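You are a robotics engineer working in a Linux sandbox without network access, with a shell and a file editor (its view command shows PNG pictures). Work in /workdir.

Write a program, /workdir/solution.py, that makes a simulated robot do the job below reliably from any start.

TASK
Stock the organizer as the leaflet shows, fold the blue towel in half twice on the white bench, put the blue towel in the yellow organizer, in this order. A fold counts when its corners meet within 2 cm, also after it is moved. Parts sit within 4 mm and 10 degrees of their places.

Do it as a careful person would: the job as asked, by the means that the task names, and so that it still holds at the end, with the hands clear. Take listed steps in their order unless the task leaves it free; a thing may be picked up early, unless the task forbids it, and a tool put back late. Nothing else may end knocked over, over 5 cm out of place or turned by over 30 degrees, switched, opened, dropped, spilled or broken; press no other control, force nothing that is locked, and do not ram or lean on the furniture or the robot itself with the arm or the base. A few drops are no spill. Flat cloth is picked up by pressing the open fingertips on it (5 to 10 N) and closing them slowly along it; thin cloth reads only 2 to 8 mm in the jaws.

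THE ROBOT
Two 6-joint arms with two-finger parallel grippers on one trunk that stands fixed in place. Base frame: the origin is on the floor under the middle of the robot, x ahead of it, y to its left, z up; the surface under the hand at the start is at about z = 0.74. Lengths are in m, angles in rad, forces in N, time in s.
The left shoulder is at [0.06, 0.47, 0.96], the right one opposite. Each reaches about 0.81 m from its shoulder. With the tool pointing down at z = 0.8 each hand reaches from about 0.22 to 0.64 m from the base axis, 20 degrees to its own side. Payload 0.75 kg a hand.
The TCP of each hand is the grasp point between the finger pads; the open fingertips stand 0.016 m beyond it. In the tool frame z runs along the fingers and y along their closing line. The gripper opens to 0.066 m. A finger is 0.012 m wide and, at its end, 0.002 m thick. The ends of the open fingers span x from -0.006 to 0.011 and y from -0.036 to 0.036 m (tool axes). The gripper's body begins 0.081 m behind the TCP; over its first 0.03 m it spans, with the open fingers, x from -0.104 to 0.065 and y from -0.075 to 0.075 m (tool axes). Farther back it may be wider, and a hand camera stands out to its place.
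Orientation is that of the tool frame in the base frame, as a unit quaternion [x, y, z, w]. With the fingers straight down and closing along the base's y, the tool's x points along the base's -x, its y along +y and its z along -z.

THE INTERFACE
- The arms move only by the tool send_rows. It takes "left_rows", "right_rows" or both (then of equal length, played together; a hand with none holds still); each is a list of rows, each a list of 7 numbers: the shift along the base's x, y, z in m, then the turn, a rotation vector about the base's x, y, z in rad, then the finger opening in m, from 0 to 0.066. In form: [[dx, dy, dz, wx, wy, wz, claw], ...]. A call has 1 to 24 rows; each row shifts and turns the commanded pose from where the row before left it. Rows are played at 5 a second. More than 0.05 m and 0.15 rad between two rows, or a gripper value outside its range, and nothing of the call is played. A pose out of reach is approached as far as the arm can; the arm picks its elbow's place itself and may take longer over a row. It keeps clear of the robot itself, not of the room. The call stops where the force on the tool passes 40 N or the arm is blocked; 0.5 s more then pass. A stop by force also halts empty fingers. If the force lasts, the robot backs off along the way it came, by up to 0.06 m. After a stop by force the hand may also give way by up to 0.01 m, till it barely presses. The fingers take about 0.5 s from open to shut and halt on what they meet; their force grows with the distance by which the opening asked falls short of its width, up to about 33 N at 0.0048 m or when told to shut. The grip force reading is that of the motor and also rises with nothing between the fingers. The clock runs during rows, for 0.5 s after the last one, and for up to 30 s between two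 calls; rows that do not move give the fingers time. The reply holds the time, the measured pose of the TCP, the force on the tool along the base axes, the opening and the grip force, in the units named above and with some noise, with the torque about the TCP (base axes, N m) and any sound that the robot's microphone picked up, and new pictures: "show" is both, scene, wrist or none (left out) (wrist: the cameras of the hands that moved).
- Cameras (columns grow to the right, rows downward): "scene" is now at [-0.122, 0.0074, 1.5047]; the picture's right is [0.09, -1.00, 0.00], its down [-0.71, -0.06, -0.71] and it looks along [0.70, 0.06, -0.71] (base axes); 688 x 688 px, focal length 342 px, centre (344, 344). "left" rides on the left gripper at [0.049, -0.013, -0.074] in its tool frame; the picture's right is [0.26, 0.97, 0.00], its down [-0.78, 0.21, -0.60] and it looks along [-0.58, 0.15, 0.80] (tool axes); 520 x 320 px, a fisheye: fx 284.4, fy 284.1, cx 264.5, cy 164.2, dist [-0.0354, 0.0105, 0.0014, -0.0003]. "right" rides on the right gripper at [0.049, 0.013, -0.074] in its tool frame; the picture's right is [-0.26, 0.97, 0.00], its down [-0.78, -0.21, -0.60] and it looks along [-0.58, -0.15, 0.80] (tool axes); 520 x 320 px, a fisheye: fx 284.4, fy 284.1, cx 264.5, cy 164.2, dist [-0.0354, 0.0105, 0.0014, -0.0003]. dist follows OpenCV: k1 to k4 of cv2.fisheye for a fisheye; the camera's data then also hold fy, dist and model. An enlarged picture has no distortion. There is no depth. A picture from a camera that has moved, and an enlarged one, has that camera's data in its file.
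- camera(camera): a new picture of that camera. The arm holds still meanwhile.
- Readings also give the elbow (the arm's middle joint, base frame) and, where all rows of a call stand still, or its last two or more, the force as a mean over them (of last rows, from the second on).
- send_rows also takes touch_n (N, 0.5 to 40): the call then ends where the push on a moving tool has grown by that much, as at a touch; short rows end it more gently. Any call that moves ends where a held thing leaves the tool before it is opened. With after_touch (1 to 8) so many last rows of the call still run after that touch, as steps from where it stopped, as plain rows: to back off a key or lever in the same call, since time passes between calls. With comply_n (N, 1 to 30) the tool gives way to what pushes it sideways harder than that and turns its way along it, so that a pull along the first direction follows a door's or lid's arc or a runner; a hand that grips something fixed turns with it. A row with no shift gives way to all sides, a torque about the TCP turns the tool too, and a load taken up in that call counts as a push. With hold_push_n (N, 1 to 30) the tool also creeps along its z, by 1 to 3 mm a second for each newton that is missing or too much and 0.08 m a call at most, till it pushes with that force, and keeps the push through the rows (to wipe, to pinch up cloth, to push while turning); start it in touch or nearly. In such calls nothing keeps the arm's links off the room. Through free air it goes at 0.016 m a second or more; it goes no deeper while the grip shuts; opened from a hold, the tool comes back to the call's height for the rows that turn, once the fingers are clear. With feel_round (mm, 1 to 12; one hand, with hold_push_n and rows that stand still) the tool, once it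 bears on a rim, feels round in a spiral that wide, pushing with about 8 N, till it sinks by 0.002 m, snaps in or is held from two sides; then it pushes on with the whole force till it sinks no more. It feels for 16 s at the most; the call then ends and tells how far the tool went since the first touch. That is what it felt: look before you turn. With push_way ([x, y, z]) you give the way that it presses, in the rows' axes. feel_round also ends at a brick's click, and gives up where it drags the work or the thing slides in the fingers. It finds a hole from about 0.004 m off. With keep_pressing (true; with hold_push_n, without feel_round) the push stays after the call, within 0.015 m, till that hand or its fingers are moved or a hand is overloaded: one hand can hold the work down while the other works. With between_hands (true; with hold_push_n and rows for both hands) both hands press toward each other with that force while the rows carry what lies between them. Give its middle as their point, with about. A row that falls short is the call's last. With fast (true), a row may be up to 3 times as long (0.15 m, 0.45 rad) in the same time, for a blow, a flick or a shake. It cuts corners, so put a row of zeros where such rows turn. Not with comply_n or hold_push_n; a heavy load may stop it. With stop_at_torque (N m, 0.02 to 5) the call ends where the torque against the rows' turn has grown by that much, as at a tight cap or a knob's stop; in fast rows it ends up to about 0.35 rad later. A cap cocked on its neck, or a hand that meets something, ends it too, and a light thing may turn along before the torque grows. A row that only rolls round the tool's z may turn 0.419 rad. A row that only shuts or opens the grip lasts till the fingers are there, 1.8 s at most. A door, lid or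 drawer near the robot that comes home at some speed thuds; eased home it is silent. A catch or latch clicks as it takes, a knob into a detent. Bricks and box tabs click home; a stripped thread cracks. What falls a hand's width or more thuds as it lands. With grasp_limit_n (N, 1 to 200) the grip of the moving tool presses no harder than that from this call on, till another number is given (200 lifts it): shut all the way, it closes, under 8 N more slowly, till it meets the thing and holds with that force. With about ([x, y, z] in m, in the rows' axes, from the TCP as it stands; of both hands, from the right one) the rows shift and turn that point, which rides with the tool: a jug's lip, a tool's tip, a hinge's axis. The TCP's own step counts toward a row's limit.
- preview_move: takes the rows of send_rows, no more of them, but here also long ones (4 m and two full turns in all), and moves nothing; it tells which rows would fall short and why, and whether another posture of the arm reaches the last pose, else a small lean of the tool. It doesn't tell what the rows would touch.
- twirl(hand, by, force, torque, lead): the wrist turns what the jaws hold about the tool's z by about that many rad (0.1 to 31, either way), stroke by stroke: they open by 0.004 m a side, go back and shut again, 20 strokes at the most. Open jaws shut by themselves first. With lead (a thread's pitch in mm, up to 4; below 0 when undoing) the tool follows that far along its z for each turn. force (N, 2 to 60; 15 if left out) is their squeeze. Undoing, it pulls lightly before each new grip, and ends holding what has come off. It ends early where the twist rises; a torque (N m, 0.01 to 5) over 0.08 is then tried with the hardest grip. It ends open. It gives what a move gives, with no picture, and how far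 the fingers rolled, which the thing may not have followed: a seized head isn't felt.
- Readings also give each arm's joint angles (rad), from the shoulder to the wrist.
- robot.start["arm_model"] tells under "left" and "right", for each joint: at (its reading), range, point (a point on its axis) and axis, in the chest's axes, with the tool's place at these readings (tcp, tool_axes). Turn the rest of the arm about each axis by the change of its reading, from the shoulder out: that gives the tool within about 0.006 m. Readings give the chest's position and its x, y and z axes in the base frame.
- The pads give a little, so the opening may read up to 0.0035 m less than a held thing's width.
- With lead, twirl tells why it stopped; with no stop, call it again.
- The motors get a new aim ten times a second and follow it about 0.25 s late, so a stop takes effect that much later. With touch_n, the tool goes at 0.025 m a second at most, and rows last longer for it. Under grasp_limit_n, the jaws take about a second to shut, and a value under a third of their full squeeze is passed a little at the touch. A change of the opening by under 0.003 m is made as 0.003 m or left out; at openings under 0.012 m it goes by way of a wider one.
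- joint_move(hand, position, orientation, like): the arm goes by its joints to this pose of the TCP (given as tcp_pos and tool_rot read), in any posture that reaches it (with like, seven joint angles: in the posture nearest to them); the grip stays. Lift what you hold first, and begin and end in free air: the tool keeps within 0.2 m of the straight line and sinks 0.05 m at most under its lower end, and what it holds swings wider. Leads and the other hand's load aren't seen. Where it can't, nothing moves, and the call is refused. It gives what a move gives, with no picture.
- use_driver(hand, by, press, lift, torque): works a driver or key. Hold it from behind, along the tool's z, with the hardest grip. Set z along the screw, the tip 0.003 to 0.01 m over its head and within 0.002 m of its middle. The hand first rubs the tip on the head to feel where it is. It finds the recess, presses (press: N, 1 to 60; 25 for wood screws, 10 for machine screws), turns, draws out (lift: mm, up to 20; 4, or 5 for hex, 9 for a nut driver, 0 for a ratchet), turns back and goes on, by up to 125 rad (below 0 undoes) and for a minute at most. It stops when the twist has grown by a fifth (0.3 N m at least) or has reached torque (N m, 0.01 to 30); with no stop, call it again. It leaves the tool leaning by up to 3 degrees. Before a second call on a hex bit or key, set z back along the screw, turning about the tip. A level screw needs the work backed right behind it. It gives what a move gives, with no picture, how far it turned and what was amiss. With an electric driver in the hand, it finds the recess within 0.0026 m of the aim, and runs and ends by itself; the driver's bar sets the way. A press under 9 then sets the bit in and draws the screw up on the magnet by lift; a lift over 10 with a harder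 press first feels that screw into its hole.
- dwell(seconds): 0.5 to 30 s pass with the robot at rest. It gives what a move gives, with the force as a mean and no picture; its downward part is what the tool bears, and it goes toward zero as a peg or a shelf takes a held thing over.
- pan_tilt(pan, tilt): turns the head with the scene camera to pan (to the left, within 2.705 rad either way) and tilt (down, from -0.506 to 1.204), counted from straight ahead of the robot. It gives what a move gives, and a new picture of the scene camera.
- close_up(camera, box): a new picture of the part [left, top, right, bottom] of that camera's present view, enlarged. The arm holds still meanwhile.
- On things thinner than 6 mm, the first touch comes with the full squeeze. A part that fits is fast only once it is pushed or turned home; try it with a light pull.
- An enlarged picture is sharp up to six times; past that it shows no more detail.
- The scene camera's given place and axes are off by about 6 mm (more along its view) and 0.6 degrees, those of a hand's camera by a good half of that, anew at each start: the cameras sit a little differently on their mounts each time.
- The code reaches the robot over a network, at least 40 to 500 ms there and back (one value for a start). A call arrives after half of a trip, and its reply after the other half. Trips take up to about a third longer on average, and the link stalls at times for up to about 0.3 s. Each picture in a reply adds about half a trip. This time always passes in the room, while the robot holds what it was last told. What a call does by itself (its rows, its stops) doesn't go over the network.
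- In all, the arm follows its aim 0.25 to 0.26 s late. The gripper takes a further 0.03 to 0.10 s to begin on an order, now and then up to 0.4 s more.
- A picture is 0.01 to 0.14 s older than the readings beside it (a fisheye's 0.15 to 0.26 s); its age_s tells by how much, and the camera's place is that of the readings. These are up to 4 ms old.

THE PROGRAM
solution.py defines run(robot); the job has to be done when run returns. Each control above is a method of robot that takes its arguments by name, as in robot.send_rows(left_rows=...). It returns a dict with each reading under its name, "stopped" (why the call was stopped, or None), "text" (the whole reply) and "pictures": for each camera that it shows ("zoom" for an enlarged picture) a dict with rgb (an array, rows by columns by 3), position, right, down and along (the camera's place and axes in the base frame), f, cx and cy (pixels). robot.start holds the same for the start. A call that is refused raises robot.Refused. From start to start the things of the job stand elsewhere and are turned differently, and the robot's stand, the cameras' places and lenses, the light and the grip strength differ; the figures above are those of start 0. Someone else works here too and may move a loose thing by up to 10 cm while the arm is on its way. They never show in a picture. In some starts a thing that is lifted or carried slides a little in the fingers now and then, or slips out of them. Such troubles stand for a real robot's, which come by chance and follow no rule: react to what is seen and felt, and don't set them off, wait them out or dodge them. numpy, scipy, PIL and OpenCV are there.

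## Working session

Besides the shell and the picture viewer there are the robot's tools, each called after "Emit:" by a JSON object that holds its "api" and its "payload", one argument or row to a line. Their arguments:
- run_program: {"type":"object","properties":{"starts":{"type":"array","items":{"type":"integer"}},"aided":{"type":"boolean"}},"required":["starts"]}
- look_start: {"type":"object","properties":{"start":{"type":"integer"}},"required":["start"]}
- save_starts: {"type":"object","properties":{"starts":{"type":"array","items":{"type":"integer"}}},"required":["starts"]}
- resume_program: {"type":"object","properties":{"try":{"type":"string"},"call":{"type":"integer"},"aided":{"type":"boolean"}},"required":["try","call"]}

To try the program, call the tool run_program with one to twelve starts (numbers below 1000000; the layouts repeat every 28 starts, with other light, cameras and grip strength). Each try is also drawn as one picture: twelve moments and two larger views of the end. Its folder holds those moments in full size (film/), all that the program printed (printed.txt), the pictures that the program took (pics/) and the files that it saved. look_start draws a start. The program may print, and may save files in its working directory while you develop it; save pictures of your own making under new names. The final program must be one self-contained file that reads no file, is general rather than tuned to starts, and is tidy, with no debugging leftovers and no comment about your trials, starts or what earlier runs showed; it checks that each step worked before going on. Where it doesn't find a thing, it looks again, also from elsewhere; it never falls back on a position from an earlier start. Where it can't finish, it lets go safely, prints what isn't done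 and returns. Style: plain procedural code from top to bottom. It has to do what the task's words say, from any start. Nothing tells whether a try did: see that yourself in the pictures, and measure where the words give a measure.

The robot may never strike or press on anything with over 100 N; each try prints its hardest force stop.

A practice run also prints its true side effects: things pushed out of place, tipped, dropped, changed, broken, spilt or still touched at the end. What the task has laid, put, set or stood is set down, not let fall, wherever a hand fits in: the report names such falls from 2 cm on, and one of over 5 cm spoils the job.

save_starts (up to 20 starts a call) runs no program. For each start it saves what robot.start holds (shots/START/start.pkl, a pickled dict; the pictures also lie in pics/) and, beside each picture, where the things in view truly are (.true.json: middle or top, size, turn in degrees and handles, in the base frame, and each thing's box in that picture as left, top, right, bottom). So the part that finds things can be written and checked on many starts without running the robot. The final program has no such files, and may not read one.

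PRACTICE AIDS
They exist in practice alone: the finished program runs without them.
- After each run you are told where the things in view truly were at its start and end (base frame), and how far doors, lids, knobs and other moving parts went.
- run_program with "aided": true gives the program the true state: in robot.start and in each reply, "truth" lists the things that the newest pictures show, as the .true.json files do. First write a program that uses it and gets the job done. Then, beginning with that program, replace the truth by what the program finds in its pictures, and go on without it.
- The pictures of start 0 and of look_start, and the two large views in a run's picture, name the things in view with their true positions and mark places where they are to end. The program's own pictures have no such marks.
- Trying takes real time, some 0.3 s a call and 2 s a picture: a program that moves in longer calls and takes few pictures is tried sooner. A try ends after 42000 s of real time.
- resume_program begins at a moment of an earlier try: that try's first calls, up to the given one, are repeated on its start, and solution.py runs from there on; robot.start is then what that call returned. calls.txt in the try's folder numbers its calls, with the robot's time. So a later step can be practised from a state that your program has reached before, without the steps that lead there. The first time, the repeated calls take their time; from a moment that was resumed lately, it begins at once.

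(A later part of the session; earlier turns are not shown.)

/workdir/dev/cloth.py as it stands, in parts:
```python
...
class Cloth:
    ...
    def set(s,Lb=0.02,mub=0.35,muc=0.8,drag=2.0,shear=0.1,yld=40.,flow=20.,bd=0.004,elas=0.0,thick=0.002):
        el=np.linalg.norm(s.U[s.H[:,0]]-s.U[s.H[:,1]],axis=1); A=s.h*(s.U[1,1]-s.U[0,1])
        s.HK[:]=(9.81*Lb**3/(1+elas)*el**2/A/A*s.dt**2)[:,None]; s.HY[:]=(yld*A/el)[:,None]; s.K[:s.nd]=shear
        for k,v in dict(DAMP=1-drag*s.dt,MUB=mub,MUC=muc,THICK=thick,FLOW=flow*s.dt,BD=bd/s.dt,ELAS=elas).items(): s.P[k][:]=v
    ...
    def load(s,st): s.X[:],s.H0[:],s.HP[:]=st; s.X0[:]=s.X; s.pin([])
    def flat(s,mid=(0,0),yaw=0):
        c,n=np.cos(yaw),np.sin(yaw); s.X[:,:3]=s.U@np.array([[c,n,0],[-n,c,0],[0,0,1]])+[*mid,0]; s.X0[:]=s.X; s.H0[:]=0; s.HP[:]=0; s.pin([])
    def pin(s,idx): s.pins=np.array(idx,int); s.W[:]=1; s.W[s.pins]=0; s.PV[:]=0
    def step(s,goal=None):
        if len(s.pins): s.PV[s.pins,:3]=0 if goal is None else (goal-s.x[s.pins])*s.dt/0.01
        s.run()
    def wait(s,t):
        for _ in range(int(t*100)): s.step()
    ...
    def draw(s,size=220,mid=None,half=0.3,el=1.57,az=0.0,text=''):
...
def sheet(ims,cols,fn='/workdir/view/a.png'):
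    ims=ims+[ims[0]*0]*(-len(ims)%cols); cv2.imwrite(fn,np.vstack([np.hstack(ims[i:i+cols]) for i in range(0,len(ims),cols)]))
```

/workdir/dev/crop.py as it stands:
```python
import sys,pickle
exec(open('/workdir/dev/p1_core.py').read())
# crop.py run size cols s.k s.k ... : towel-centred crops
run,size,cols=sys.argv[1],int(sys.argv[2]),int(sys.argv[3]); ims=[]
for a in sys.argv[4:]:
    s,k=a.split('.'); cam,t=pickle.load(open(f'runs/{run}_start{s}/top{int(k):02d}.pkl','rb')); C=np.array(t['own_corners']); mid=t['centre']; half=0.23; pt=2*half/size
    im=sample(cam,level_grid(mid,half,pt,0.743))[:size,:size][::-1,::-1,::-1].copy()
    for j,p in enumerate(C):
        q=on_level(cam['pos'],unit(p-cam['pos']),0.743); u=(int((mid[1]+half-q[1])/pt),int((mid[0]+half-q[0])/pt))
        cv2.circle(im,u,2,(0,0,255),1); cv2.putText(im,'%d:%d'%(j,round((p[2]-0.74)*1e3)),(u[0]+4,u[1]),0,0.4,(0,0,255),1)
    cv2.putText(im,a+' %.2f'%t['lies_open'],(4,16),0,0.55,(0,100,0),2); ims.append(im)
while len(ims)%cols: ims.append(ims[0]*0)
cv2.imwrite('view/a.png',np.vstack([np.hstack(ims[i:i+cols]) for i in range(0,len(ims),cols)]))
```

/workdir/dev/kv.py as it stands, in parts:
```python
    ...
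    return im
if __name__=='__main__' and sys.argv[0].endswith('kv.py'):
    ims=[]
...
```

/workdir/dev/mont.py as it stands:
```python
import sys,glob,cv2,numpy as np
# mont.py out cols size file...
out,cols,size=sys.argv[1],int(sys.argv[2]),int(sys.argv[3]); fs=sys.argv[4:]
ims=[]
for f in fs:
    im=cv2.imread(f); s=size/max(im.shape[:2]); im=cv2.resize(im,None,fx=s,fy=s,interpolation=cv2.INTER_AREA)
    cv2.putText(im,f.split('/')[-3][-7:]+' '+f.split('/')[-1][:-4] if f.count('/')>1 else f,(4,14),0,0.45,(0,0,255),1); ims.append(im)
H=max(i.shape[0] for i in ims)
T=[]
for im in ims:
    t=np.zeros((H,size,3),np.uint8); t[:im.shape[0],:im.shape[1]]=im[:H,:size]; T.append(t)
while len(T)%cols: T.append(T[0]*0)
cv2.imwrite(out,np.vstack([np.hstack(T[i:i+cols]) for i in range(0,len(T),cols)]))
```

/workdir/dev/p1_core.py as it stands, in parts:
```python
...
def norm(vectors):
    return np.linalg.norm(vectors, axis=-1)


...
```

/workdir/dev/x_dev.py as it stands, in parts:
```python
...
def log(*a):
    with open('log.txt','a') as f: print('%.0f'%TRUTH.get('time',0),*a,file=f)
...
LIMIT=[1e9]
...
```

```bash
cd /workdir
for r in 014 015 016 017; do echo == $r; cut -c1-220 runs/${r}_start6/log.txt; done; ls runs/016_start6 runs/016_start6/pics runs/017_start6/pics
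```

```text
== 014
194 VARIANT {'off': 0.015, 'bite': 0.028, 'open': 0.045, 'pin': 0.7, 'h': 0.07}
195 TOP 0 flat 0.98 [0.361 0.688 0.755 0.394 0.405 0.741 0.721 0.447 0.744 0.68  0.737 0.741]
195 P [0.3654 0.6917 0.3939 0.4115 0.72   0.4559 0.6794 0.7354]
205   edge pinch 0.0015 tip-hem [-0.0026  0.0111] z 0.7415210482472555
210   arc end [0.3867 0.6648 0.7594] want [0.384 0.666] 0.0015
214 TOP 1 one 0.58 [0.348 0.694 0.753 0.392 0.65  0.768 0.643 0.49  0.741 0.673 0.719 0.741]
== 015
194 VARIANT {'bite': 0.014, 'over': 0.015, 'h': 0.07}
201     near err [-1.2 -0.9  0. ]
202     down corner-tips [ 2. -1. -0.] w 0.0357
211     nipped corner-tips [ 3. -4.  7.] w 0.0019
217   arc end [0.3552 0.694  0.7575] want [0.3547 0.6959] 0.0019
217     carried corner-tips [ 4. -1.  9.] w 0.0019
219     back corner-tips [ 4. -1. 10.] w 0.0019
220     opened corner-tips [-1.  7.  5.] w 0.0197
222     after [362. 791. 733. 361. 757. 746. 648. 587. 743. 674. 702. 741.]
224 TOP 0 one 0.57 [0.362 0.788 0.733 0.361 0.754 0.746 0.648 0.584 0.743 0.674 0.699 0.741]
224   B [0.665  0.5889] [0.648 0.587 0.743] [-0.9664 -0.257 ] 1.6707377564627435
231     near err [1.1 0.1 0. ]
232     down corner-tips [ -9. -15.   1.] w 0.0361
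236     nipped corner-tips [ 5. -2. -1.] w 0.0
241   B [0.671  0.5867] [0.657 0.589 0.743] [-0.9731 -0.2304] 1.692493659858291
246     near err [ 1.5 -1.4  0. ]
248     down corner-tips [ 2. -7.  1.] w 0.0361
252     nipped corner-tips [ 2. -3.  0.] w 0.0013
252   yaws -0.7382604551195486 -3.0255091290861245
258   arc end [0.6767 0.7054 0.7807] want [0.6757 0.7145] 0.0013
258     carried corner-tips [ 5. -2. -2.] w 0.0013
262     back corner-tips [ 3. -1. -2.] w 0.0013
263     opened corner-tips [27. 11. 16.] w 0.0202
265     after [372. 754. 752. 397. 728. 745. 695. 723. 787. 697. 769. 740.]
270 TOP 1 two 0.5 [0.372 0.751 0.752 0.397 0.725 0.745 0.695 0.72  0.787 0.697 0.766 0.74 ]
270 GAPS 0.0367423461417477 0.06579513659838399
== 016
194 VARIANT {'a': [[0.5, 0.52], [0.6, 0.46]], 'b': [[0.4, 0.6], [0.6, 0.55]]}
201     near err [-0.2 -1.1  0. ]
202     down corner-tips [ 5. -1. -0.] w 0.0357
207     nipped corner-tips [ -1. -13.  -8.] w 0.0
211     near err [ 0.6 -1.1  0. ]
212     down corner-tips [ 1. -1. -1.] w 0.0357
222     nipped corner-tips [ 0. -1.  5.] w 0.0015
222   yaws -0.6634859080849581 0.9073104187099384
224     mid [348. 727. 755. 375. 527. 891. 635. 402. 742. 669. 696. 741.]
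227     end [348. 749. 752. 353. 671. 773. 657. 560. 741. 669. 691. 741.]
227     carried corner-tips [ 3. -3.  7.] w 0.0015
230     opened corner-tips [-1.  9.  7.] w 0.0204
232     after [369. 794. 694. 349. 759. 748. 618. 560. 741. 662. 679. 741.]
234 TOP 0 one 0.62 [0.369 0.791 0.694 0.349 0.756 0.748 0.618 0.557 0.741 0.662 0.676 0.741]
234   B [0.5734 0.5061] [0.618 0.56  0.741] [-0.2063  0.9785] 1.9613808917849962
== 017
194 VARIANT {'a': [[0.3, 0.27], [0.7, 0.38], [0.88, 0.27]], 'b': [[0.3, 0.4], [0.7, 0.45], [0.9, 0.27]]}
201     near err [-0.2 -1.1  0. ]
202     down corner-tips [ 4.  1. -0.] w 0.0357
212     nipped corner-tips [  0. -15.  -7.] w 0.0
216     near err [ 1.4 -1.1  0. ]
218     down corner-tips [ 0. -0. -0.] w 0.0357
223     nipped corner-tips [ 1. -1.  5.] w 0.0015
223   yaws -0.6634859080849584 0.9073104187099381
225     mid [349. 713. 756. 371. 537. 838. 657. 411. 744. 670. 706. 741.]
227     end [348. 737. 753. 352. 665. 775. 666. 584. 741. 670. 697. 741.]
227     carried corner-tips [ 2. -3.  7.] w 0.0015
231     opened corner-tips [-3.  6.  7.] w 0.0204
233     after [349. 790. 734. 347. 744. 745. 643. 590. 741. 663. 691. 741.]
235 TOP 0 one 0.61 [0.349 0.787 0.734 0.347 0.741 0.745 0.643 0.587 0.741 0.663 0.688 0.741]
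235   B [0.6217 0.5332] [0.643 0.59  0.741] [-0.9707  0.2402] 0.9098556929722172
runs/016_start6:
calls.txt
film
film.png
log.txt
pics
printed.txt
solution.py
top00.pkl
top00.png

runs/016_start6/pics:
094_zoom.json
094_zoom.png
097_zoom.json
097_zoom.png
098_zoom.json
098_zoom.png
101_left.json
101_left.png
104_left.json
104_left.png
108_left.json
108_left.png
111_left.json
111_left.png
112_scene.json
112_scene.png
113_left.json
113_left.png
115_left.json
115_left.png
116_left.json
116_left.png
118_zoom.json
118_zoom.png
119_zoom.json
119_zoom.png

runs/017_start6/pics:
094_zoom.json
094_zoom.png
097_zoom.json
097_zoom.png
098_zoom.json
098_zoom.png
101_left.json
101_left.png
104_left.json
104_left.png
109_left.json
109_left.png
111_left.json
111_left.png
112_scene.json
112_scene.png
113_left.json
113_left.png
115_left.json
115_left.png
116_left.json
116_left.png
118_zoom.json
118_zoom.png
119_zoom.json
119_zoom.png
```

```bash
cd /workdir; cat dev/e4.py; cat dev/show.py dev/tops.py; grep -n "def run" -A32 runs/016_start6/solution.py 2>/dev/null | tail -50 | cut -c1-220
```

```text
def run(robot):
    resumed(robot); v = variant()
    cam, outline = look_at_towel(robot)
    A, B, C, D = tc()[[1, 2, 3, 0], :2]
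    ex, ey = unit(B - A), unit(D - A)
    if not fold_corner(robot, 1, 0, unit(ex + ey), unit(ex - ey), v['a']): return
    cam, outline = look_at_towel(robot); snap(cam, 'one')
    c = nearest_corner(outline, tc()[2]); log('  B', c['point'], tc()[2], c['inward'], c['angle'])
    if norm(c['point'] - tc()[2, :2]) > 0.015: return
    if not fold_corner(robot, 2, 3, c['inward'], unit(-ex - ey), v['b']): return
    cam, outline = look_at_towel(robot); snap(cam, 'two'); T = tc(); log('GAPS', norm(T[0] - T[1]), norm(T[2] - T[3]))
# show.py RUN START "tops" "wrist numbers" [size] : crops on top, wrist pictures below
import sys,os,glob,cv2,numpy as np
run,s,tops,ws=sys.argv[1:5]; size=int(sys.argv[5]) if len(sys.argv)>5 else 520; rows=[]
if tops:
    t=tops.split(); os.system(f"python3 dev/crop.py {run} {size} {len(t)} "+' '.join(f'{s}.{k}' for k in t)); rows.append(cv2.imread('view/a.png'))
W=[]
for n in ws.split():
    im=cv2.imread(glob.glob(f'runs/{run}_start{s}/pics/{int(n):03d}_[lr]*.png')[0])[0:240,65:455].copy(); cv2.putText(im,n,(4,16),0,0.6,(0,0,255),2); W.append(im)
rows+=[np.hstack(W[i:i+4]) for i in range(0,len(W),4)]
w=max(r.shape[1] for r in rows); cv2.imwrite('view/a.png',np.vstack([np.pad(r,((0,0),(0,w-r.shape[1]),(0,0))) for r in rows]))
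import sys,glob,cv2,numpy as np
# tops.py run size [maxcols] [pattern]
run,size=sys.argv[1],int(sys.argv[2]); mc=int(sys.argv[3]) if len(sys.argv)>3 else 99; pat=sys.argv[4] if len(sys.argv)>4 else 'top*.png'
rows=[]
for d in sorted(glob.glob(f'runs/{run}*')):
    ims=[cv2.resize(cv2.imread(f),(size,size),interpolation=cv2.INTER_AREA) for f in sorted(glob.glob(d+'/'+pat))]
    rows+=[ims[i:i+mc] for i in range(0,len(ims),mc)]
n=max(map(len,rows))
cv2.imwrite('view/a.png',np.vstack([np.hstack(r+[r[0]*0]*(n-len(r))) for r in rows]))
841:def run(robot):
842-    resumed(robot); v = variant()
843-    cam, outline = look_at_towel(robot)
844-    A, B, C, D = tc()[[1, 2, 3, 0], :2]
845-    ex, ey = unit(B - A), unit(D - A)
846-    if not fold_corner(robot, 1, 0, unit(ex + ey), unit(ex - ey), v['a']): return
847-    cam, outline = look_at_towel(robot); snap(cam, 'one')
848-    c = nearest_corner(outline, tc()[2]); log('  B', c['point'], tc()[2], c['inward'], c['angle'])
849-    if norm(c['point'] - tc()[2, :2]) > 0.015: return
850-    if not fold_corner(robot, 2, 3, c['inward'], unit(-ex - ey), v['b']): return
851-    cam, outline = look_at_towel(robot); snap(cam, 'two'); T = tc(); log('GAPS', norm(T[0] - T[1]), norm(T[2] - T[3]))
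```

```bash
cd /workdir; python3 dev/mont.py view/a.png 3 430 runs/014_start6/top00.png runs/014_start6/top01.png runs/015_start6/top00.png runs/015_start6/top01.png runs/016_start6/top00.png runs/017_start6/top00.png; grep -n "def fold_corner" -A26 runs/017_start6/solution.py | cut -c1-230
```

```text
826:def fold_corner(robot, k, j, bis, bis2, shape, bite=0.014, opening=0.036, pin=0.0):
827-    for t in range(2):
828-        way = best_way(tc()[k, :2], bis)
829-        yaw = nip(robot, k, tc()[k, :2], bis, way, bite + 0.004 * t, opening, pin=pin)
830-        if yaw is not None: break
831-        let_go(robot)
832-    else: return False
833-    y1 = turned(yaw, -way, best_way(tc()[j, :2], bis2)); out = bearing(tc()[j, :2] - SHOULDER['left'][:2])
834-    if abs(y1 - out) > 2.7: y1 -= np.sign(y1 - out) * np.pi
835-    log('  yaws', yaw, y1)
836-    carry(robot, tc()[j, :2] + 0.003 * bis2, yaw, y1, shape); rel(k, 'carried')
837-    p = tips_at(at(tc()[j, :2] + 0.003 * bis2, 0.749), y1)
838-    if p is not None: move(robot, 'left', *p, 0.01)
839-    release(robot, k); return True
840-
841-def run(robot):
842-    resumed(robot); v = variant()
843-    cam, outline = look_at_towel(robot)
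844-    A, B, C, D = tc()[[1, 2, 3, 0], :2]
845-    ex, ey = unit(B - A), unit(D - A)
846-    if not fold_corner(robot, 1, 0, unit(ex + ey), unit(ex - ey), v['a']): return
847-    cam, outline = look_at_towel(robot); snap(cam, 'one')
848-    c = nearest_corner(outline, tc()[2]); log('  B', c['point'], tc()[2], c['inward'], c['angle'])
849-    if norm(c['point'] - tc()[2, :2]) > 0.015: return
850-    if not fold_corner(robot, 2, 3, c['inward'], unit(-ex - ey), v['b']): return
851-    cam, outline = look_at_towel(robot); snap(cam, 'two'); T = tc(); log('GAPS', norm(T[0] - T[1]), norm(T[2] - T[3]))
```

View /workdir/view/a.png

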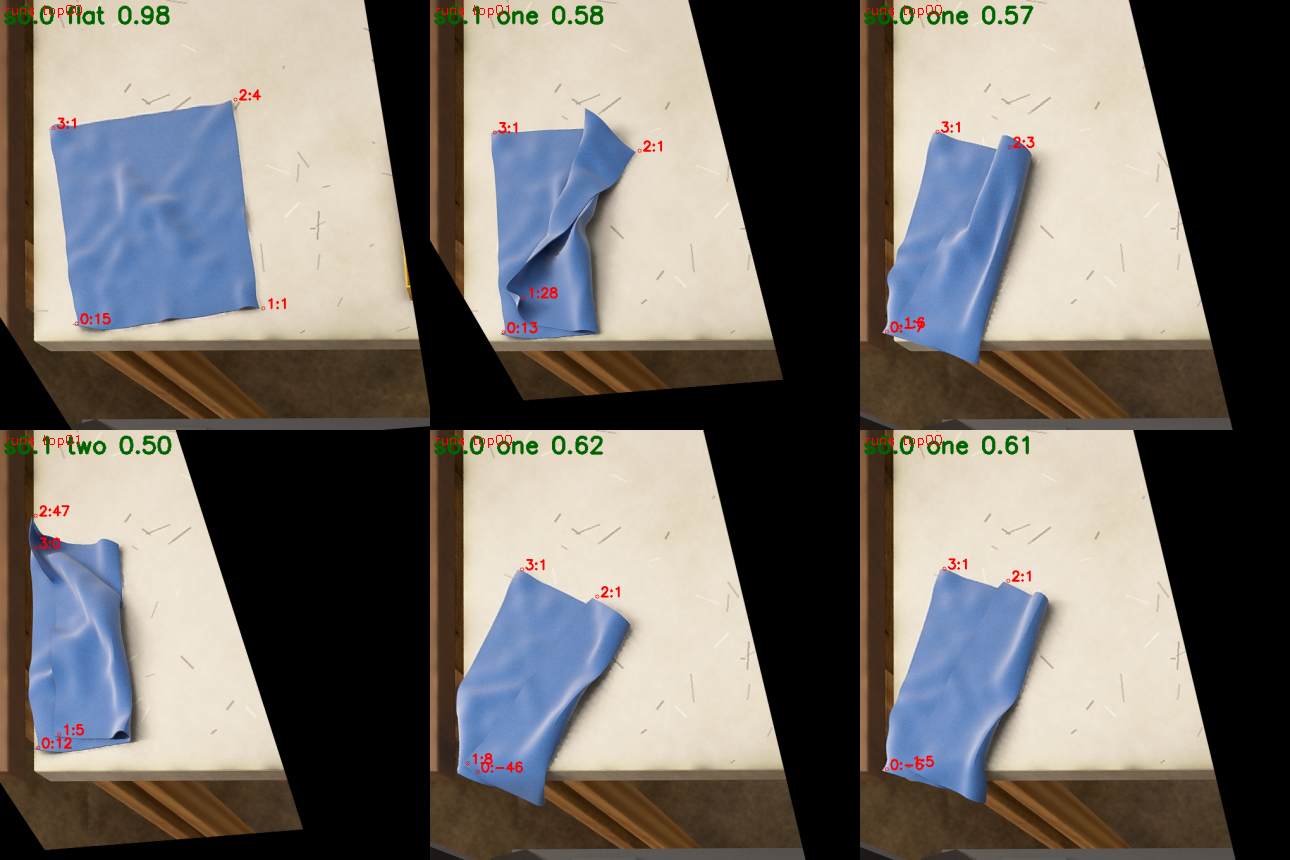

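```bash
cd /workdir; grep -n "^def carry" -A14 runs/017_start6/solution.py | cut -c1-250; grep -n "^def carry" -A12 runs/015_start6/solution.py | cut -c1-250;  sed -n 108,116p runs/017_start6/calls.txt | cut -c1-200; cat dev/jit.py | head -30 | cut -c1-200; grep -n "TOP\|fold\|edge" runs/013_start6/log.txt | cut -c1-200 | tail -12
```

```text
811:def carry(robot, end, yaw0, yaw1, shape, last=0.02):
812-    """shape: list of (fraction of way, height / way)"""
813-    g = tips()[:2]; L = norm(end - g); pts = np.array([(0, 0.012 / L)] + list(shape) + [(1, last / L)]) * L
814-    s = np.r_[0, np.cumsum(norm(np.diff(pts, axis=0)))]; path = []
815-    for t in np.linspace(0, 1, int(s[-1] / 0.025) + 2)[1:]:
816-        a, z = [np.interp(t * s[-1], s, pts[:, k]) for k in (0, 1)]
817-        path.append(tips_at(at(g + (end - g) * a / L, CLOTH + z), yaw0 + t * (yaw1 - yaw0)))
818-    path = [p for p in path if p is not None]; n = len(path)
819-    follow(robot, {'left': path[:n // 2]}, show='scene'); log('    mid', (tc() * 1e3).round().ravel())
820-    follow(robot, {'left': path[n // 2:]}, show='wrist'); log('    end', (tc() * 1e3).round().ravel())
821-def best_way(point, bis):
822-    def cost(w):
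823-        p = tips_at(at(point, CLOTH), easy_yaw(point, bearing(w) + np.pi / 2))
824-        return 9 if p is None else np.arccos(-p[1][2, 2]) + 0.3 * np.arccos(min(1, w @ bis))
825-    return min([rot_z(a)[:2, :2] @ bis for a in (0, 0.3, -0.3, 0.6, -0.6, 0.8, -0.8)], key=cost)
# tiny python-subset -> x86-64 AVX2 compiler (dev only). All floats are 4-wide doubles; arrays live in one block.
import ast,ctypes,mmap,struct,numpy as np
class Block:
    def __init__(s,size=1<<23):
        s.buf=mmap.mmap(-1,size); s.top=0; s.arr={}; s.base=ctypes.addressof(ctypes.c_char.from_buffer(s.buf)); s.keep=[]
    def new(s,name,n,cols=0):
        """cols=0: n floats(4-wide); else ints (n,cols)"""
        a=np.frombuffer(s.buf,np.int64 if cols else np.float64,n*(cols or 4),s.top).reshape(n,cols or 4)
        s.arr[name]=(s.top,cols,a); s.top+=(a.nbytes+31)//32*32; return a
    def compile(s,src,**consts):
        code=bytearray(); E=code.extend; fix=[]; lab=[]; loops=[]; i32=lambda v:struct.pack('<i',v)
        def label(): lab.append(None); return len(lab)-1
        def place(l): lab[l]=len(code)
        def jump(cc,l): E(b'\xe9' if cc is None else bytes([15,0x80+cc])); fix.append((len(code),l)); E(bytes(4))
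        def vex(op,r,v,m,mp=1,W=0,L=1,imm=None):
            reg=isinstance(m,int); E([0xc4,(0 if r>7 else 128)|64|(0 if reg and m>7 else 32)|mp,W<<7|(~v&15)<<3|L<<2|1,op])
            if reg: E([0xc0|(r&7)<<3|m&7])
            elif m[1]: E([0x84|(r&7)<<3,0x03]); E(i32(m[0]))
            else: E([0x83|(r&7)<<3]); E(i32(m[0]))
            if imm is not None: E([imm])
        def gp(op,r,m): E([0x48,op]); E([0x84|r<<3,0x03] if m[1] else [0x83|r<<3]); E(i32(m[0]))
        def const(n): return n.value if isinstance(n,ast.Constant) else consts.get(n.id) if isinstance(n,ast.Name) else None
        def isint(n):
            if const(n) is not None: return isinstance(const(n),int)
            if isinstance(n,ast.Name): return s.arr[n.id][1]>0
            if isinstance(n,ast.Subscript): return s.arr[n.value.id][1]>0
            if isinstance(n,ast.BinOp): return isint(n.left) and isint(n.right)
            return isinstance(n,ast.UnaryOp) and isint(n.operand)
        def addr(n):
            if const(n) is not None:
4:6 TOP 0 drag 0.31 [0.577 0.347 0.741 0.552 0.28  0.76  0.653 0.236 0.741 0.686 0.464 0.741]
8:30 TOP 1 drag 0.35 [0.43  0.639 0.741 0.392 0.564 0.76  0.474 0.488 0.741 0.589 0.675 0.741]
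12:56 TOP 2 drag 0.57 [0.447 0.586 0.741 0.346 0.43  0.741 0.447 0.239 0.75  0.644 0.455 0.741]
16:82 TOP 3 drag 0.89 [0.461 0.631 0.741 0.391 0.412 0.741 0.727 0.418 0.744 0.709 0.696 0.75 ]
20:98 TOP 4 drag 0.9 [0.436 0.618 0.741 0.38  0.382 0.741 0.699 0.394 0.744 0.683 0.687 0.741]
24:122 TOP 5 drag 0.88 [0.483 0.588 0.741 0.386 0.353 0.741 0.694 0.257 0.756 0.765 0.528 0.741]
28:147 TOP 6 drag 0.87 [0.372 0.683 0.756 0.354 0.397 0.741 0.683 0.391 0.742 0.646 0.683 0.741]
32:171 TOP 7 drag 0.95 [0.394 0.727 0.753 0.404 0.433 0.741 0.74  0.469 0.744 0.7   0.746 0.751]
35:192 TOP 8 fold 0.98 [0.361 0.688 0.755 0.394 0.405 0.741 0.721 0.447 0.744 0.68  0.737 0.741]
36:207  foldpinch True 0.0023
37:217 TOP 9 nofold 0.44 [0.363 0.675 0.754 0.508 0.572 0.749 0.622 0.59  0.749 0.682 0.719 0.741]
```

```bash
cd /workdir/dev; cat > c2.py <<'E'
# calibrate local cloth on runs 016/017
from cloth import *
import time,pickle,multiprocessing as mp
P0=np.array([[361,688],[394,405],[721,447],[680,737]])/1e3
def start(c):
    # local corners: 0=(-,-) 1=(+,-) 2=(+,+) 3=(-,+); long side 0-1. real: A=1,B=2,C=3,D=0 -> local 0,1,2,3
    c.flat(P0.mean(0),np.arctan2(*((P0[2]-P0[1])+(P0[3]-P0[0]))[::-1])); c.wait(0.05)
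def go(c,pts,v=0.125):
    p=np.vstack([c.x[c.pins[0]],pts]); s=np.r_[0,np.cumsum(np.linalg.norm(np.diff(p,axis=0),axis=1))]; n=max(int(s[-1]/v*100),8); t=np.linspace(0,s[-1],n)
    q=np.stack([np.interp(t,s,p[:,k]) for k in range(3)],1); g=q[0].copy(); off=c.x[c.pins]-g
    for r in np.vstack([q,np.repeat(q[-1:],30,0)]): g+=(r-g)*0.12; c.step(g+off)
R={16:([[(394,407,758),(375,527,891)],[(374,550,893),(369,575,872),(353,671,773)],[(349,756,752)]],[[348,727,635,402,669,696],[348,749,657,560,669,691],[369,800,618,560,662,679]]),
   17:([[(394,407,758),(382,490,822),(371,537,838)],[(363,600,852),(356,645,822),(352,665,775)],[(347,742,752)]],[[349,713,657,411,670,706],[348,737,666,584,670,697],[349,790,643,590,663,691]])}
def sim(c,r,ims=None):
    start(c); c.pin([c.cor[0]]); out=[]
    for seg in R[r][0]:
        go(c,np.array(seg)/1e3-[0,0,0.74]); out.append(c.x[c.cor[[3,1,2]],:2].ravel()*1e3)
        if ims is not None: ims.append(c.draw(mid=(0.52,0.6),half=0.27,el=1.0))
    return np.array(out)-R[r][1]
names=['Lb','mub','muc','shear','yld','elas','drag','bd']; x0=np.log([0.02,0.35,0.8,0.1,40,0.3,2,0.004]); lo=np.log([.006,.1,.15,.002,3,.01,.3,.0005]); hi=np.log([.04,1.2,1.5,1,400,10,15,.01])
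C=[None]
def loss(x):
    if C[0] is None: C[0]=Cloth()
    c=C[0]; c.set(**dict(zip(names,np.exp(x)))); e=np.array([sim(c,r) for r in R]); v=np.sqrt((e**2).mean())
    return v if np.isfinite(v) else 999
if __name__=='__main__':
    rs=np.random.RandomState(0); m,sg=x0.copy(),np.array([.4,.4,.4,1.2,1,1.5,.8,.6]); A=[]
    with mp.Pool(2) as p:
        for g in range(9):
            X=np.clip(m+sg*rs.randn(24,len(m)),lo,hi); L=np.array(p.map(loss,X)); A+=list(zip(L,X)); A.sort(key=lambda a:a[0]); E=np.array([a[1] for a in A[:8]])
            m=E.mean(0); sg=0.6*sg+0.4*np.maximum(1.5*E.std(0),0.08); print(g,np.round([a[0] for a in A[:8]],1),np.exp(m).round(4),flush=True); pickle.dump(A,open('../cache/c2.pkl','wb'))
    for l,x in A[:8]: print(round(l,1),dict(zip(names,np.exp(x).round(4).tolist())))
E
time python3 c2.py
```

```text
0 [18.8 22.8 24.8 26.8 28.4 30.6 31.1 31.5] [2.05000e-02 3.37400e-01 6.82600e-01 9.81000e-02 2.16217e+01 2.34200e-01
 1.91760e+00 3.80000e-03]
1 [17.9 18.8 22.5 22.8 24.6 24.8 25.1 26.8] [1.83000e-02 3.84900e-01 6.12700e-01 2.10600e-01 3.88495e+01 2.08100e-01
 1.45890e+00 3.60000e-03]
2 [17.9 18.3 18.8 20.2 21.9 22.5 22.8 22.9] [1.70000e-02 3.88400e-01 5.68800e-01 3.85500e-01 5.66609e+01 1.94100e-01
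 1.25960e+00 6.00000e-03]
3 [12.4 16.8 17.9 18.3 18.3 18.8 19.7 20. ] [1.48000e-02 3.99200e-01 6.15600e-01 4.84600e-01 4.18892e+01 5.24000e-02
 2.23570e+00 3.10000e-03]
4 [12.4 16.8 17.9 18.3 18.3 18.4 18.8 19.4] [1.51000e-02 4.18200e-01 6.47000e-01 5.03500e-01 5.12373e+01 4.61000e-02
 2.42080e+00 3.30000e-03]
5 [12.4 13.9 16.8 17.  17.1 17.8 17.8 17.9] [1.39000e-02 4.13500e-01 6.26400e-01 5.60700e-01 5.29389e+01 4.61000e-02
 3.25220e+00 2.40000e-03]
6 [12.4 13.9 16.7 16.8 17.  17.1 17.8 17.8] [1.32000e-02 4.14400e-01 6.48400e-01 5.71900e-01 5.80674e+01 3.77000e-02
 3.55330e+00 2.90000e-03]
7 [12.4 13.9 16.7 16.8 17.  17.1 17.8 17.8] [1.32000e-02 4.14400e-01 6.48400e-01 5.71900e-01 5.80674e+01 3.77000e-02
 3.55330e+00 2.90000e-03]
8 [12.4 13.5 13.9 14.2 15.3 16.7 16.8 16.8] [1.26000e-02 4.70000e-01 7.34100e-01 6.81100e-01 2.24974e+01 3.61000e-02
 2.30840e+00 2.10000e-03]
12.4 {'Lb': 0.013, 'mub': 0.5112, 'muc': 0.7976, 'shear': 1.0, 'yld': 27.6723, 'elas': 0.01, 'drag': 8.0457, 'bd': 0.0016}
13.5 {'Lb': 0.0148, 'mub': 0.5462, 'muc': 0.9108, 'shear': 1.0, 'yld': 20.5525, 'elas': 0.01, 'drag': 1.101, 'bd': 0.01}
13.9 {'Lb': 0.0108, 'mub': 0.4381, 'muc': 0.7194, 'shear': 0.8493, 'yld': 41.198, 'elas': 0.0539, 'drag': 0.6094, 'bd': 0.0023}
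14.2 {'Lb': 0.0149, 'mub': 0.5026, 'muc': 0.8725, 'shear': 1.0, 'yld': 15.4262, 'elas': 0.2776, 'drag': 0.4667, 'bd': 0.0013}
15.3 {'Lb': 0.0147, 'mub': 0.5055, 'muc': 0.9054, 'shear': 0.4618, 'yld': 5.1801, 'elas': 0.118, 'drag': 1.0405, 'bd': 0.0007}
16.7 {'Lb': 0.0061, 'mub': 0.4003, 'muc': 0.6851, 'shear': 1.0, 'yld': 173.3178, 'elas': 0.0241, 'drag': 2.2251, 'bd': 0.0092}
16.8 {'Lb': 0.0245, 'mub': 0.4483, 'muc': 0.4537, 'shear': 0.118, 'yld': 32.5584, 'elas': 0.0367, 'drag': 11.2278, 'bd': 0.001}
16.8 {'Lb': 0.0094, 'mub': 0.4268, 'muc': 0.657, 'shear': 1.0, 'yld': 6.2111, 'elas': 0.0184, 'drag': 12.3101, 'bd': 0.0011}
real	2m11.590s
user	4m9.971s
sys	0m0.113s
```

```bash
cd /workdir; python3 - <<'E'
import cv2,numpy as np
a=cv2.imread('runs/017_start6/pics/119_zoom.png'); print(a.shape)
b=cv2.imread('runs/017_start6/pics/112_scene.png'); print(b.shape)
m=(a[...,0].astype(int)-a[...,2]>30); ys,xs=np.nonzero(m); a=a[max(ys.min()-10,0):ys.max()+10,max(xs.min()-10,0):xs.max()+10]
m=(b[...,0].astype(int)-b[...,2]>40); ys,xs=np.nonzero(cv2.erode(m.astype(np.uint8),np.ones((5,5)))); b=b[max(ys.min()-20,0):ys.max()+20,max(xs.min()-20,0):xs.max()+20]
c=cv2.imread('runs/017_start6/pics/113_left.png')
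H=420
cv2.imwrite('view/a.png',np.hstack([cv2.resize(i,None,fx=H/i.shape[0],fy=H/i.shape[0],interpolation=cv2.INTER_CUBIC) for i in (a,b,c)]))
E
python3 - <<'E'
import json
for s in (0,1,2,3,4,5,6):
    T=json.load(open(f'/workdir/shots/{s}/pics/000_scene.true.json'))['things']
    print([t for t in T if 'towel' in t['name']])
E
```

```text
(688, 688, 3)
(688, 688, 3)
[{'name': 'blue towel', 'centre': [0.475, 0.37, 0.755], 'corners': [[0.405, 0.427, 0.752], [0.422, 0.272, 0.741], [0.533, 0.271, 0.741], [0.585, 0.468, 0.741]], 'top_z': 0.798, 'own_corners': [[0.439, 0.372, 0.741], [0.402, 0.289, 0.764], [0.508, 0.244, 0.741], [0.585, 0.468, 0.741]], 'lies_open': 0.36, 'box': [203, 344, 284, 403]}]
[{'name': 'blue towel', 'centre': [0.504, 0.28, 0.757], 'corners': [[0.416, 0.311, 0.755], [0.419, 0.204, 0.741], [0.625, 0.28, 0.741], [0.613, 0.371, 0.741]], 'top_z': 0.805, 'own_corners': [[0.467, 0.289, 0.741], [0.41, 0.219, 0.771], [0.48, 0.223, 0.769], [0.613, 0.371, 0.741]], 'lies_open': 0.29, 'box': [231, 314, 281, 364]}]
[{'name': 'blue towel', 'centre': [0.528, 0.185, 0.757], 'corners': [[0.432, 0.133, 0.754], [0.6, 0.113, 0.741], [0.66, 0.287, 0.741], [0.485, 0.255, 0.741]], 'top_z': 0.807, 'own_corners': [[0.49, 0.174, 0.741], [0.49, 0.097, 0.776], [0.531, 0.08, 0.779], [0.66, 0.287, 0.741]], 'lies_open': 0.37, 'box': [273, 314, 329, 359]}]
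[{'name': 'blue towel', 'centre': [0.442, 0.368, 0.759], 'corners': [[0.356, 0.345, 0.754], [0.424, 0.27, 0.741], [0.534, 0.42, 0.76], [0.489, 0.495, 0.741]], 'top_z': 0.802, 'own_corners': [[0.412, 0.346, 0.741], [0.407, 0.279, 0.771], [0.415, 0.29, 0.766], [0.477, 0.482, 0.741]], 'lies_open': 0.27, 'box': [178, 346, 248, 394]}]
[{'name': 'blue towel', 'centre': [0.546, 0.248, 0.757], 'corners': [[0.447, 0.243, 0.748], [0.513, 0.152, 0.746], [0.664, 0.244, 0.744], [0.668, 0.318, 0.741]], 'top_z': 0.791, 'own_corners': [[0.511, 0.255, 0.741], [0.455, 0.204, 0.759], [0.48, 0.204, 0.758], [0.665, 0.303, 0.741]], 'lies_open': 0.3, 'box': [240, 269, 296, 320]}]
[{'name': 'blue towel', 'centre': [0.5, 0.449, 0.759], 'corners': [[0.427, 0.49, 0.754], [0.411, 0.374, 0.741], [0.596, 0.418, 0.761], [0.614, 0.537, 0.741]], 'top_z': 0.801, 'own_corners': [[0.463, 0.455, 0.741], [0.405, 0.389, 0.772], [0.457, 0.411, 0.767], [0.614, 0.537, 0.741]], 'lies_open': 0.29, 'box': [190, 344, 241, 395]}]
[{'name': 'blue towel', 'centre': [0.6, 0.361, 0.758], 'corners': [[0.535, 0.293, 0.755], [0.653, 0.236, 0.741], [0.686, 0.464, 0.741], [0.538, 0.427, 0.76]], 'top_z': 0.804, 'own_corners': [[0.577, 0.347, 0.741], [0.552, 0.28, 0.76], [0.653, 0.236, 0.741], [0.686, 0.464, 0.741]], 'lies_open': 0.31, 'box': [220, 293, 277, 328]}]
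```

View /workdir/view/a.png

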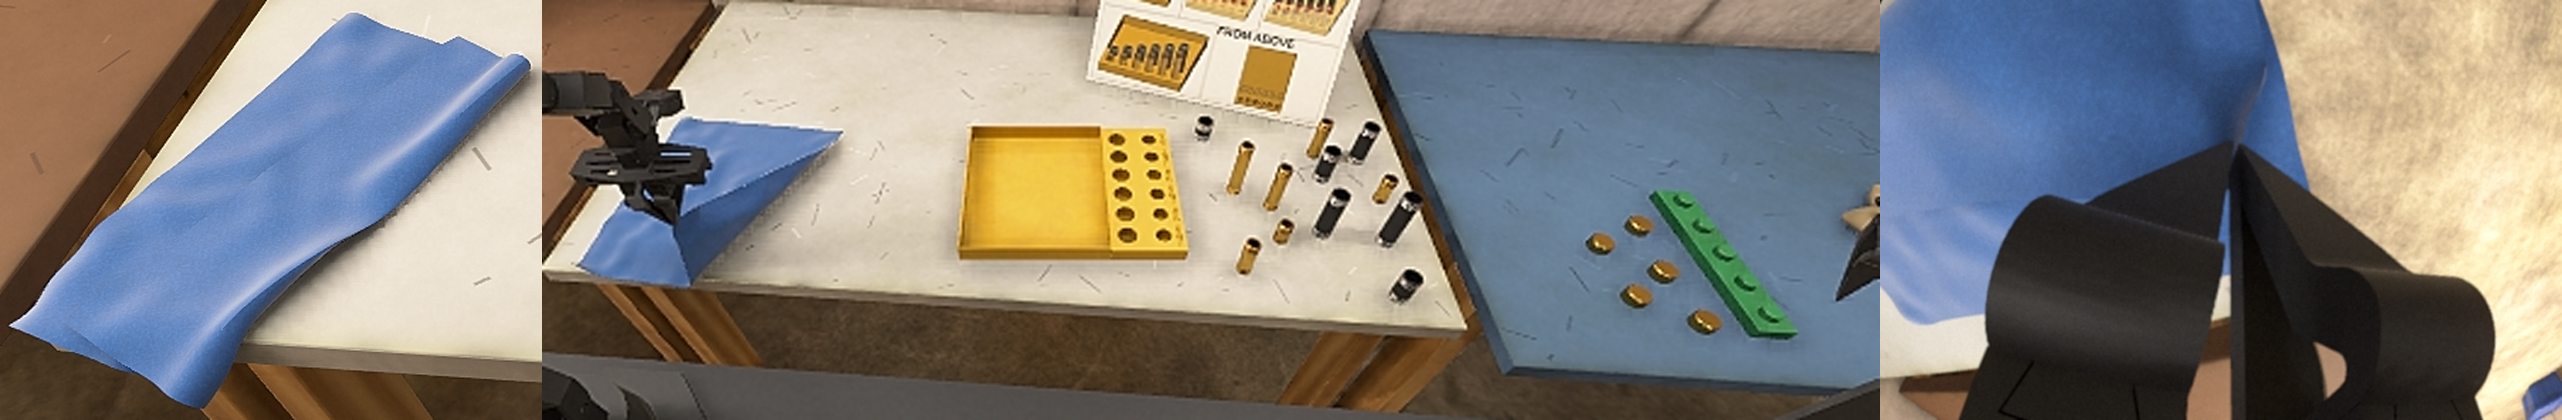

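```bash
cd /workdir/dev; cat > copt.py <<'E'
from cloth import *
import pickle,multiprocessing as mp,time
nrm=lambda v:np.linalg.norm(v,axis=-1)
ENS=[dict(Lb=.013,mub=.51,muc=.8,shear=1,yld=28,elas=.01,drag=4,bd=.0016),dict(Lb=.0148,mub=.546,muc=.91,shear=1,yld=20,elas=.01,drag=1.1,bd=.01),
     dict(Lb=.0108,mub=.44,muc=.72,shear=.85,yld=41,elas=.05,drag=.6,bd=.0023),dict(Lb=.0149,mub=.5,muc=.87,shear=1,yld=15,elas=.28,drag=.5,bd=.0013),
     dict(Lb=.0245,mub=.45,muc=.45,shear=.12,yld=32,elas=.04,drag=6,bd=.001),dict(Lb=.018,mub=.39,muc=.6,shear=.3,yld=45,elas=.2,drag=1.5,bd=.004)]
CL={}
def cloth(seed,swap=False):
    r=np.random.RandomState(seed); key=(seed%2,swap)
    if key not in CL: n=[(21,19),(17,15)][seed%2]; CL[key]=Cloth(*(n[::-1] if swap else n),size=(0.297,0.333) if swap else (0.333,0.297))
    c=CL[key]; p=dict(ENS[r.randint(len(ENS))])
    for k in('Lb','mub','muc'): p[k]*=np.exp(0.08*r.randn())
    c.set(**p); c.flat(); c.H0[:]=(0.03*r.randn(len(c.H0)))[:,None]; c.wait(0.1); c.rs=r; c.ims=None; c.lo,c.hi=c.x.min(0),c.x.max(0); return c
def go(c,pts,v=0.14,rest=18):
    p=np.vstack([c.x[c.pins[0]],pts]); s=np.r_[0,np.cumsum(nrm(np.diff(p,axis=0)))]; t=np.linspace(0,s[-1],max(int(s[-1]/v*100),8))
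    q=np.stack([np.interp(t,s,p[:,k]) for k in range(3)],1); g=q[0].copy(); off=c.x[c.pins]-g
    for r in np.vstack([q,np.repeat(q[-1:],rest,0)]): g+=(r-g)*0.15; c.step(g+off)
    c.lo,c.hi=np.minimum(c.lo,c.x.min(0)),np.maximum(c.hi,c.x.max(0))
    if c.ims is not None: c.ims.append(c.draw(size=170,mid=(0.04,0),half=0.26,el=1.0))
def drop(c,text=''):
    c.pin([]); c.wait(0.3)
    if c.ims is not None: c.ims.append(c.draw(size=170,mid=(0.04,0),half=0.26,el=1.45,text=text))
def frame(c,j,o):
    P=c.x[c.cor,:2]; ey=(P[o]-P[j])/nrm(P[o]-P[j]); ex=np.array([ey[1],-ey[0]])*(1 if j==1 else -1)
    return np.r_[P[j]+0.002*c.rs.randn(2),0],np.array([[*ex,0],[*ey,0],[0,0,1]])
def clearance(c,k):
    """how far the nip at corner k is from other cloth (negative: over it), and the height of the corner's cloth"""
    i=c.cor[k]; g=nrm(c.U-c.U[i]); near=(g<0.04)&(g>0); inward=c.x[near,:2].mean(0)-c.x[i,:2]; inward/=nrm(inward)+1e-9
    pts=c.x[i,:2]+np.outer([-0.018,0,0.018],inward); other=g>0.075
    d=nrm(c.x[other,None,:2]-pts).min()
    cover=np.maximum(0.016-nrm(c.x[other,None,:2]-(c.x[i,:2]+np.outer(np.arange(-0.07,0.02,0.01),inward))).min(0),0).sum()
    return d,cover,c.x[near,2].max()
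def nip_cost(c,k):
    d,cover,h=clearance(c,k); return 1e3*(2*max(0.022-d,0)+0.5*cover*(d<0.014)+max(h-0.014,0))
def mirror(c):
    X=c.x.reshape(c.nx,c.ny,3); return 1e3*nrm((X-X[::-1])[...,:2]).mean()
def gaps(c): P=c.x[c.cor]; return 1e3*nrm(P[[0,3],:2]-P[[1,2],:2])
def cma(f,x0,sd,gens,name,pop=24,procs=2):
    n=len(x0); mu=pop//2; w=np.log(mu+.5)-np.log(np.arange(1,mu+1)); w/=w.sum(); me=1/(w**2).sum(); m=np.zeros(n); C=np.eye(n); sg=1.; pc=np.zeros(n); ps=np.zeros(n)
    cc=4/(n+4); cs=(me+2)/(n+me+5); c1=2/((n+1.3)**2+me); cm=min(1-c1,4*(me-2+1/me)/((n+2)**2+me)); r=np.random.RandomState(1)
    with mp.Pool(procs) as p:
        for g in range(gens):
            e,B=np.linalg.eigh(C); Z=r.randn(pop//2,n); Z=np.vstack([Z,-Z]); Y=Z*np.sqrt(e)@B.T
            L=np.nan_to_num(np.array(p.starmap(f,[(x0+sd*(m+sg*y),g*7+1000) for y in Y])),nan=1e4); o=np.argsort(L)[:mu]; y=w@Y[o]; m=m+sg*y
            ps=(1-cs)*ps+np.sqrt(cs*(2-cs)*me)*(B@(w@Z[o])); pc=(1-cc)*pc+np.sqrt(cc*(2-cc)*me)*y
            C=(1-c1-cm)*C+c1*np.outer(pc,pc)+cm*(Y[o].T*w)@Y[o]; sg=max(sg*np.exp(cs/(1+cs)*(nrm(ps)/np.sqrt(n)-1)*0.7),0.3)
            print(g,'best %.1f med %.1f sg %.2f'%(L.min(),np.median(L),sg),flush=True); pickle.dump(x0+sd*m,open('/workdir/cache/%s.pkl'%name,'wb'))
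    print(np.round((x0+sd*m)*1e3).astype(int).tolist())
E
cat > c3.py <<'E'
from copt import *
mode=sys.argv[1]
def carry(c,k,j,o,ways,end=(0,0),first=None,pins=None):
    c.pin([c.cor[k]] if pins is None else pins)
    if first is not None: O,M=frame(c,j,o); go(c,[c.x[c.pins[0]]+np.r_[first[:2],max(first[2],0.01)]@M])
    for w in list(ways)+[(*end,0.012)]:
        O,M=frame(c,j,o); go(c,[O+np.r_[w[:2],max(w[2],0.012)]@M])
    O,M=frame(c,j,o); go(c,[O+np.r_[end,0.008]@M]); drop(c,'%d %d'%tuple(gaps(c)))
def f(x,seed,ims=None):
    c=cloth(seed); c.ims=ims; cost=0
    if mode=='mid':
        carry(c,0,1,2,x[:12].reshape(4,3),x[12:14],pins=[c.I[0,c.ny//2]])
    elif mode=='one':
        carry(c,0,1,2,x[:15].reshape(5,3))
    elif mode=='two':
        carry(c,0,1,2,x[:9].reshape(3,3),x[18:20]); cost+=nip_cost(c,3); carry(c,3,2,1,x[12:18].reshape(2,3),first=x[9:12])
    else:
        carry(c,0,1,2,x[:9].reshape(3,3),x[18:20]); cost+=nip_cost(c,3); carry(c,3,2,1,x[12:18].reshape(2,3),x[26:28],first=x[9:12])
        cost+=nip_cost(c,0); carry(c,0,1,2,x[23:26].reshape(1,3),first=x[20:23])
    drift=1e3*np.maximum(np.r_[c.hi[:2]-[0.167,0.149],-c.lo[:2]-[0.167,0.149]]-0.04,0).sum(); g=gaps(c)
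    if ims is not None: print('gaps',g.round(),'mirror %.0f nip %.0f drift %.0f'%(mirror(c),cost,drift))
    return 0.7*g.max()+0.3*g.min()+0.7*mirror(c)+cost+0.2*drift
X={'mid':[-240,148,100,-166,148,160,-60,148,130,10,148,60,10,148],'one':[-260,60,80,-170,80,160,-60,80,170,40,60,140,20,10,60],
   'two':[-260,40,50,-150,50,70,-50,20,50, 60,0,130,-80,20,110,-25,5,40, 0,0],
   'three':[-260,70,80,-160,100,150,-30,90,90, -10,-0,100,-70,20,100,-25,5,40, 40,70, -40,-20,70,-25,0,35,0,0]}
if __name__=='__main__':
    x0=np.array(X[mode])/1e3
    if sys.argv[2]=='show':
        x=pickle.load(open('/workdir/cache/f1%s.pkl'%mode,'rb')) if len(sys.argv)<5 else x0; print(np.round(x*1e3).astype(int).tolist()); rows=[]
        for s in range(int(sys.argv[3])): ims=[]; f(x,s,ims); rows+=[ims]
        keep=[i for r in rows[:2] for i in r]; sheet(keep,min(len(rows[0]),9))
    else:
        sd=np.full(len(x0),0.03)
        if mode=='two': sd[18:20]=0.01
        if mode=='three': sd[18:20]=0.015; sd[26:]=0.008; sd[[15,16,17,23,24,25]]=0.015
        cma(f,x0,sd,int(sys.argv[2]),'f1'+mode,procs=int(sys.argv[3]))
E
time python3 c3.py three show 4 x0
```

```text
[-260, 70, 80, -160, 100, 150, -30, 90, 90, -10, 0, 100, -70, 20, 100, -25, 5, 40, 40, 70, -40, -20, 70, -25, 0, 35, 0, 0]
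gaps [3. 2.] mirror 2 nip 6 drift 7
gaps [13. 24.] mirror 17 nip 0 drift 20
gaps [ 7. 56.] mirror 31 nip 78 drift 1
gaps [10. 24.] mirror 15 nip 6 drift 14
real	0m3.412s
user	0m3.439s
sys	0m0.060s
```

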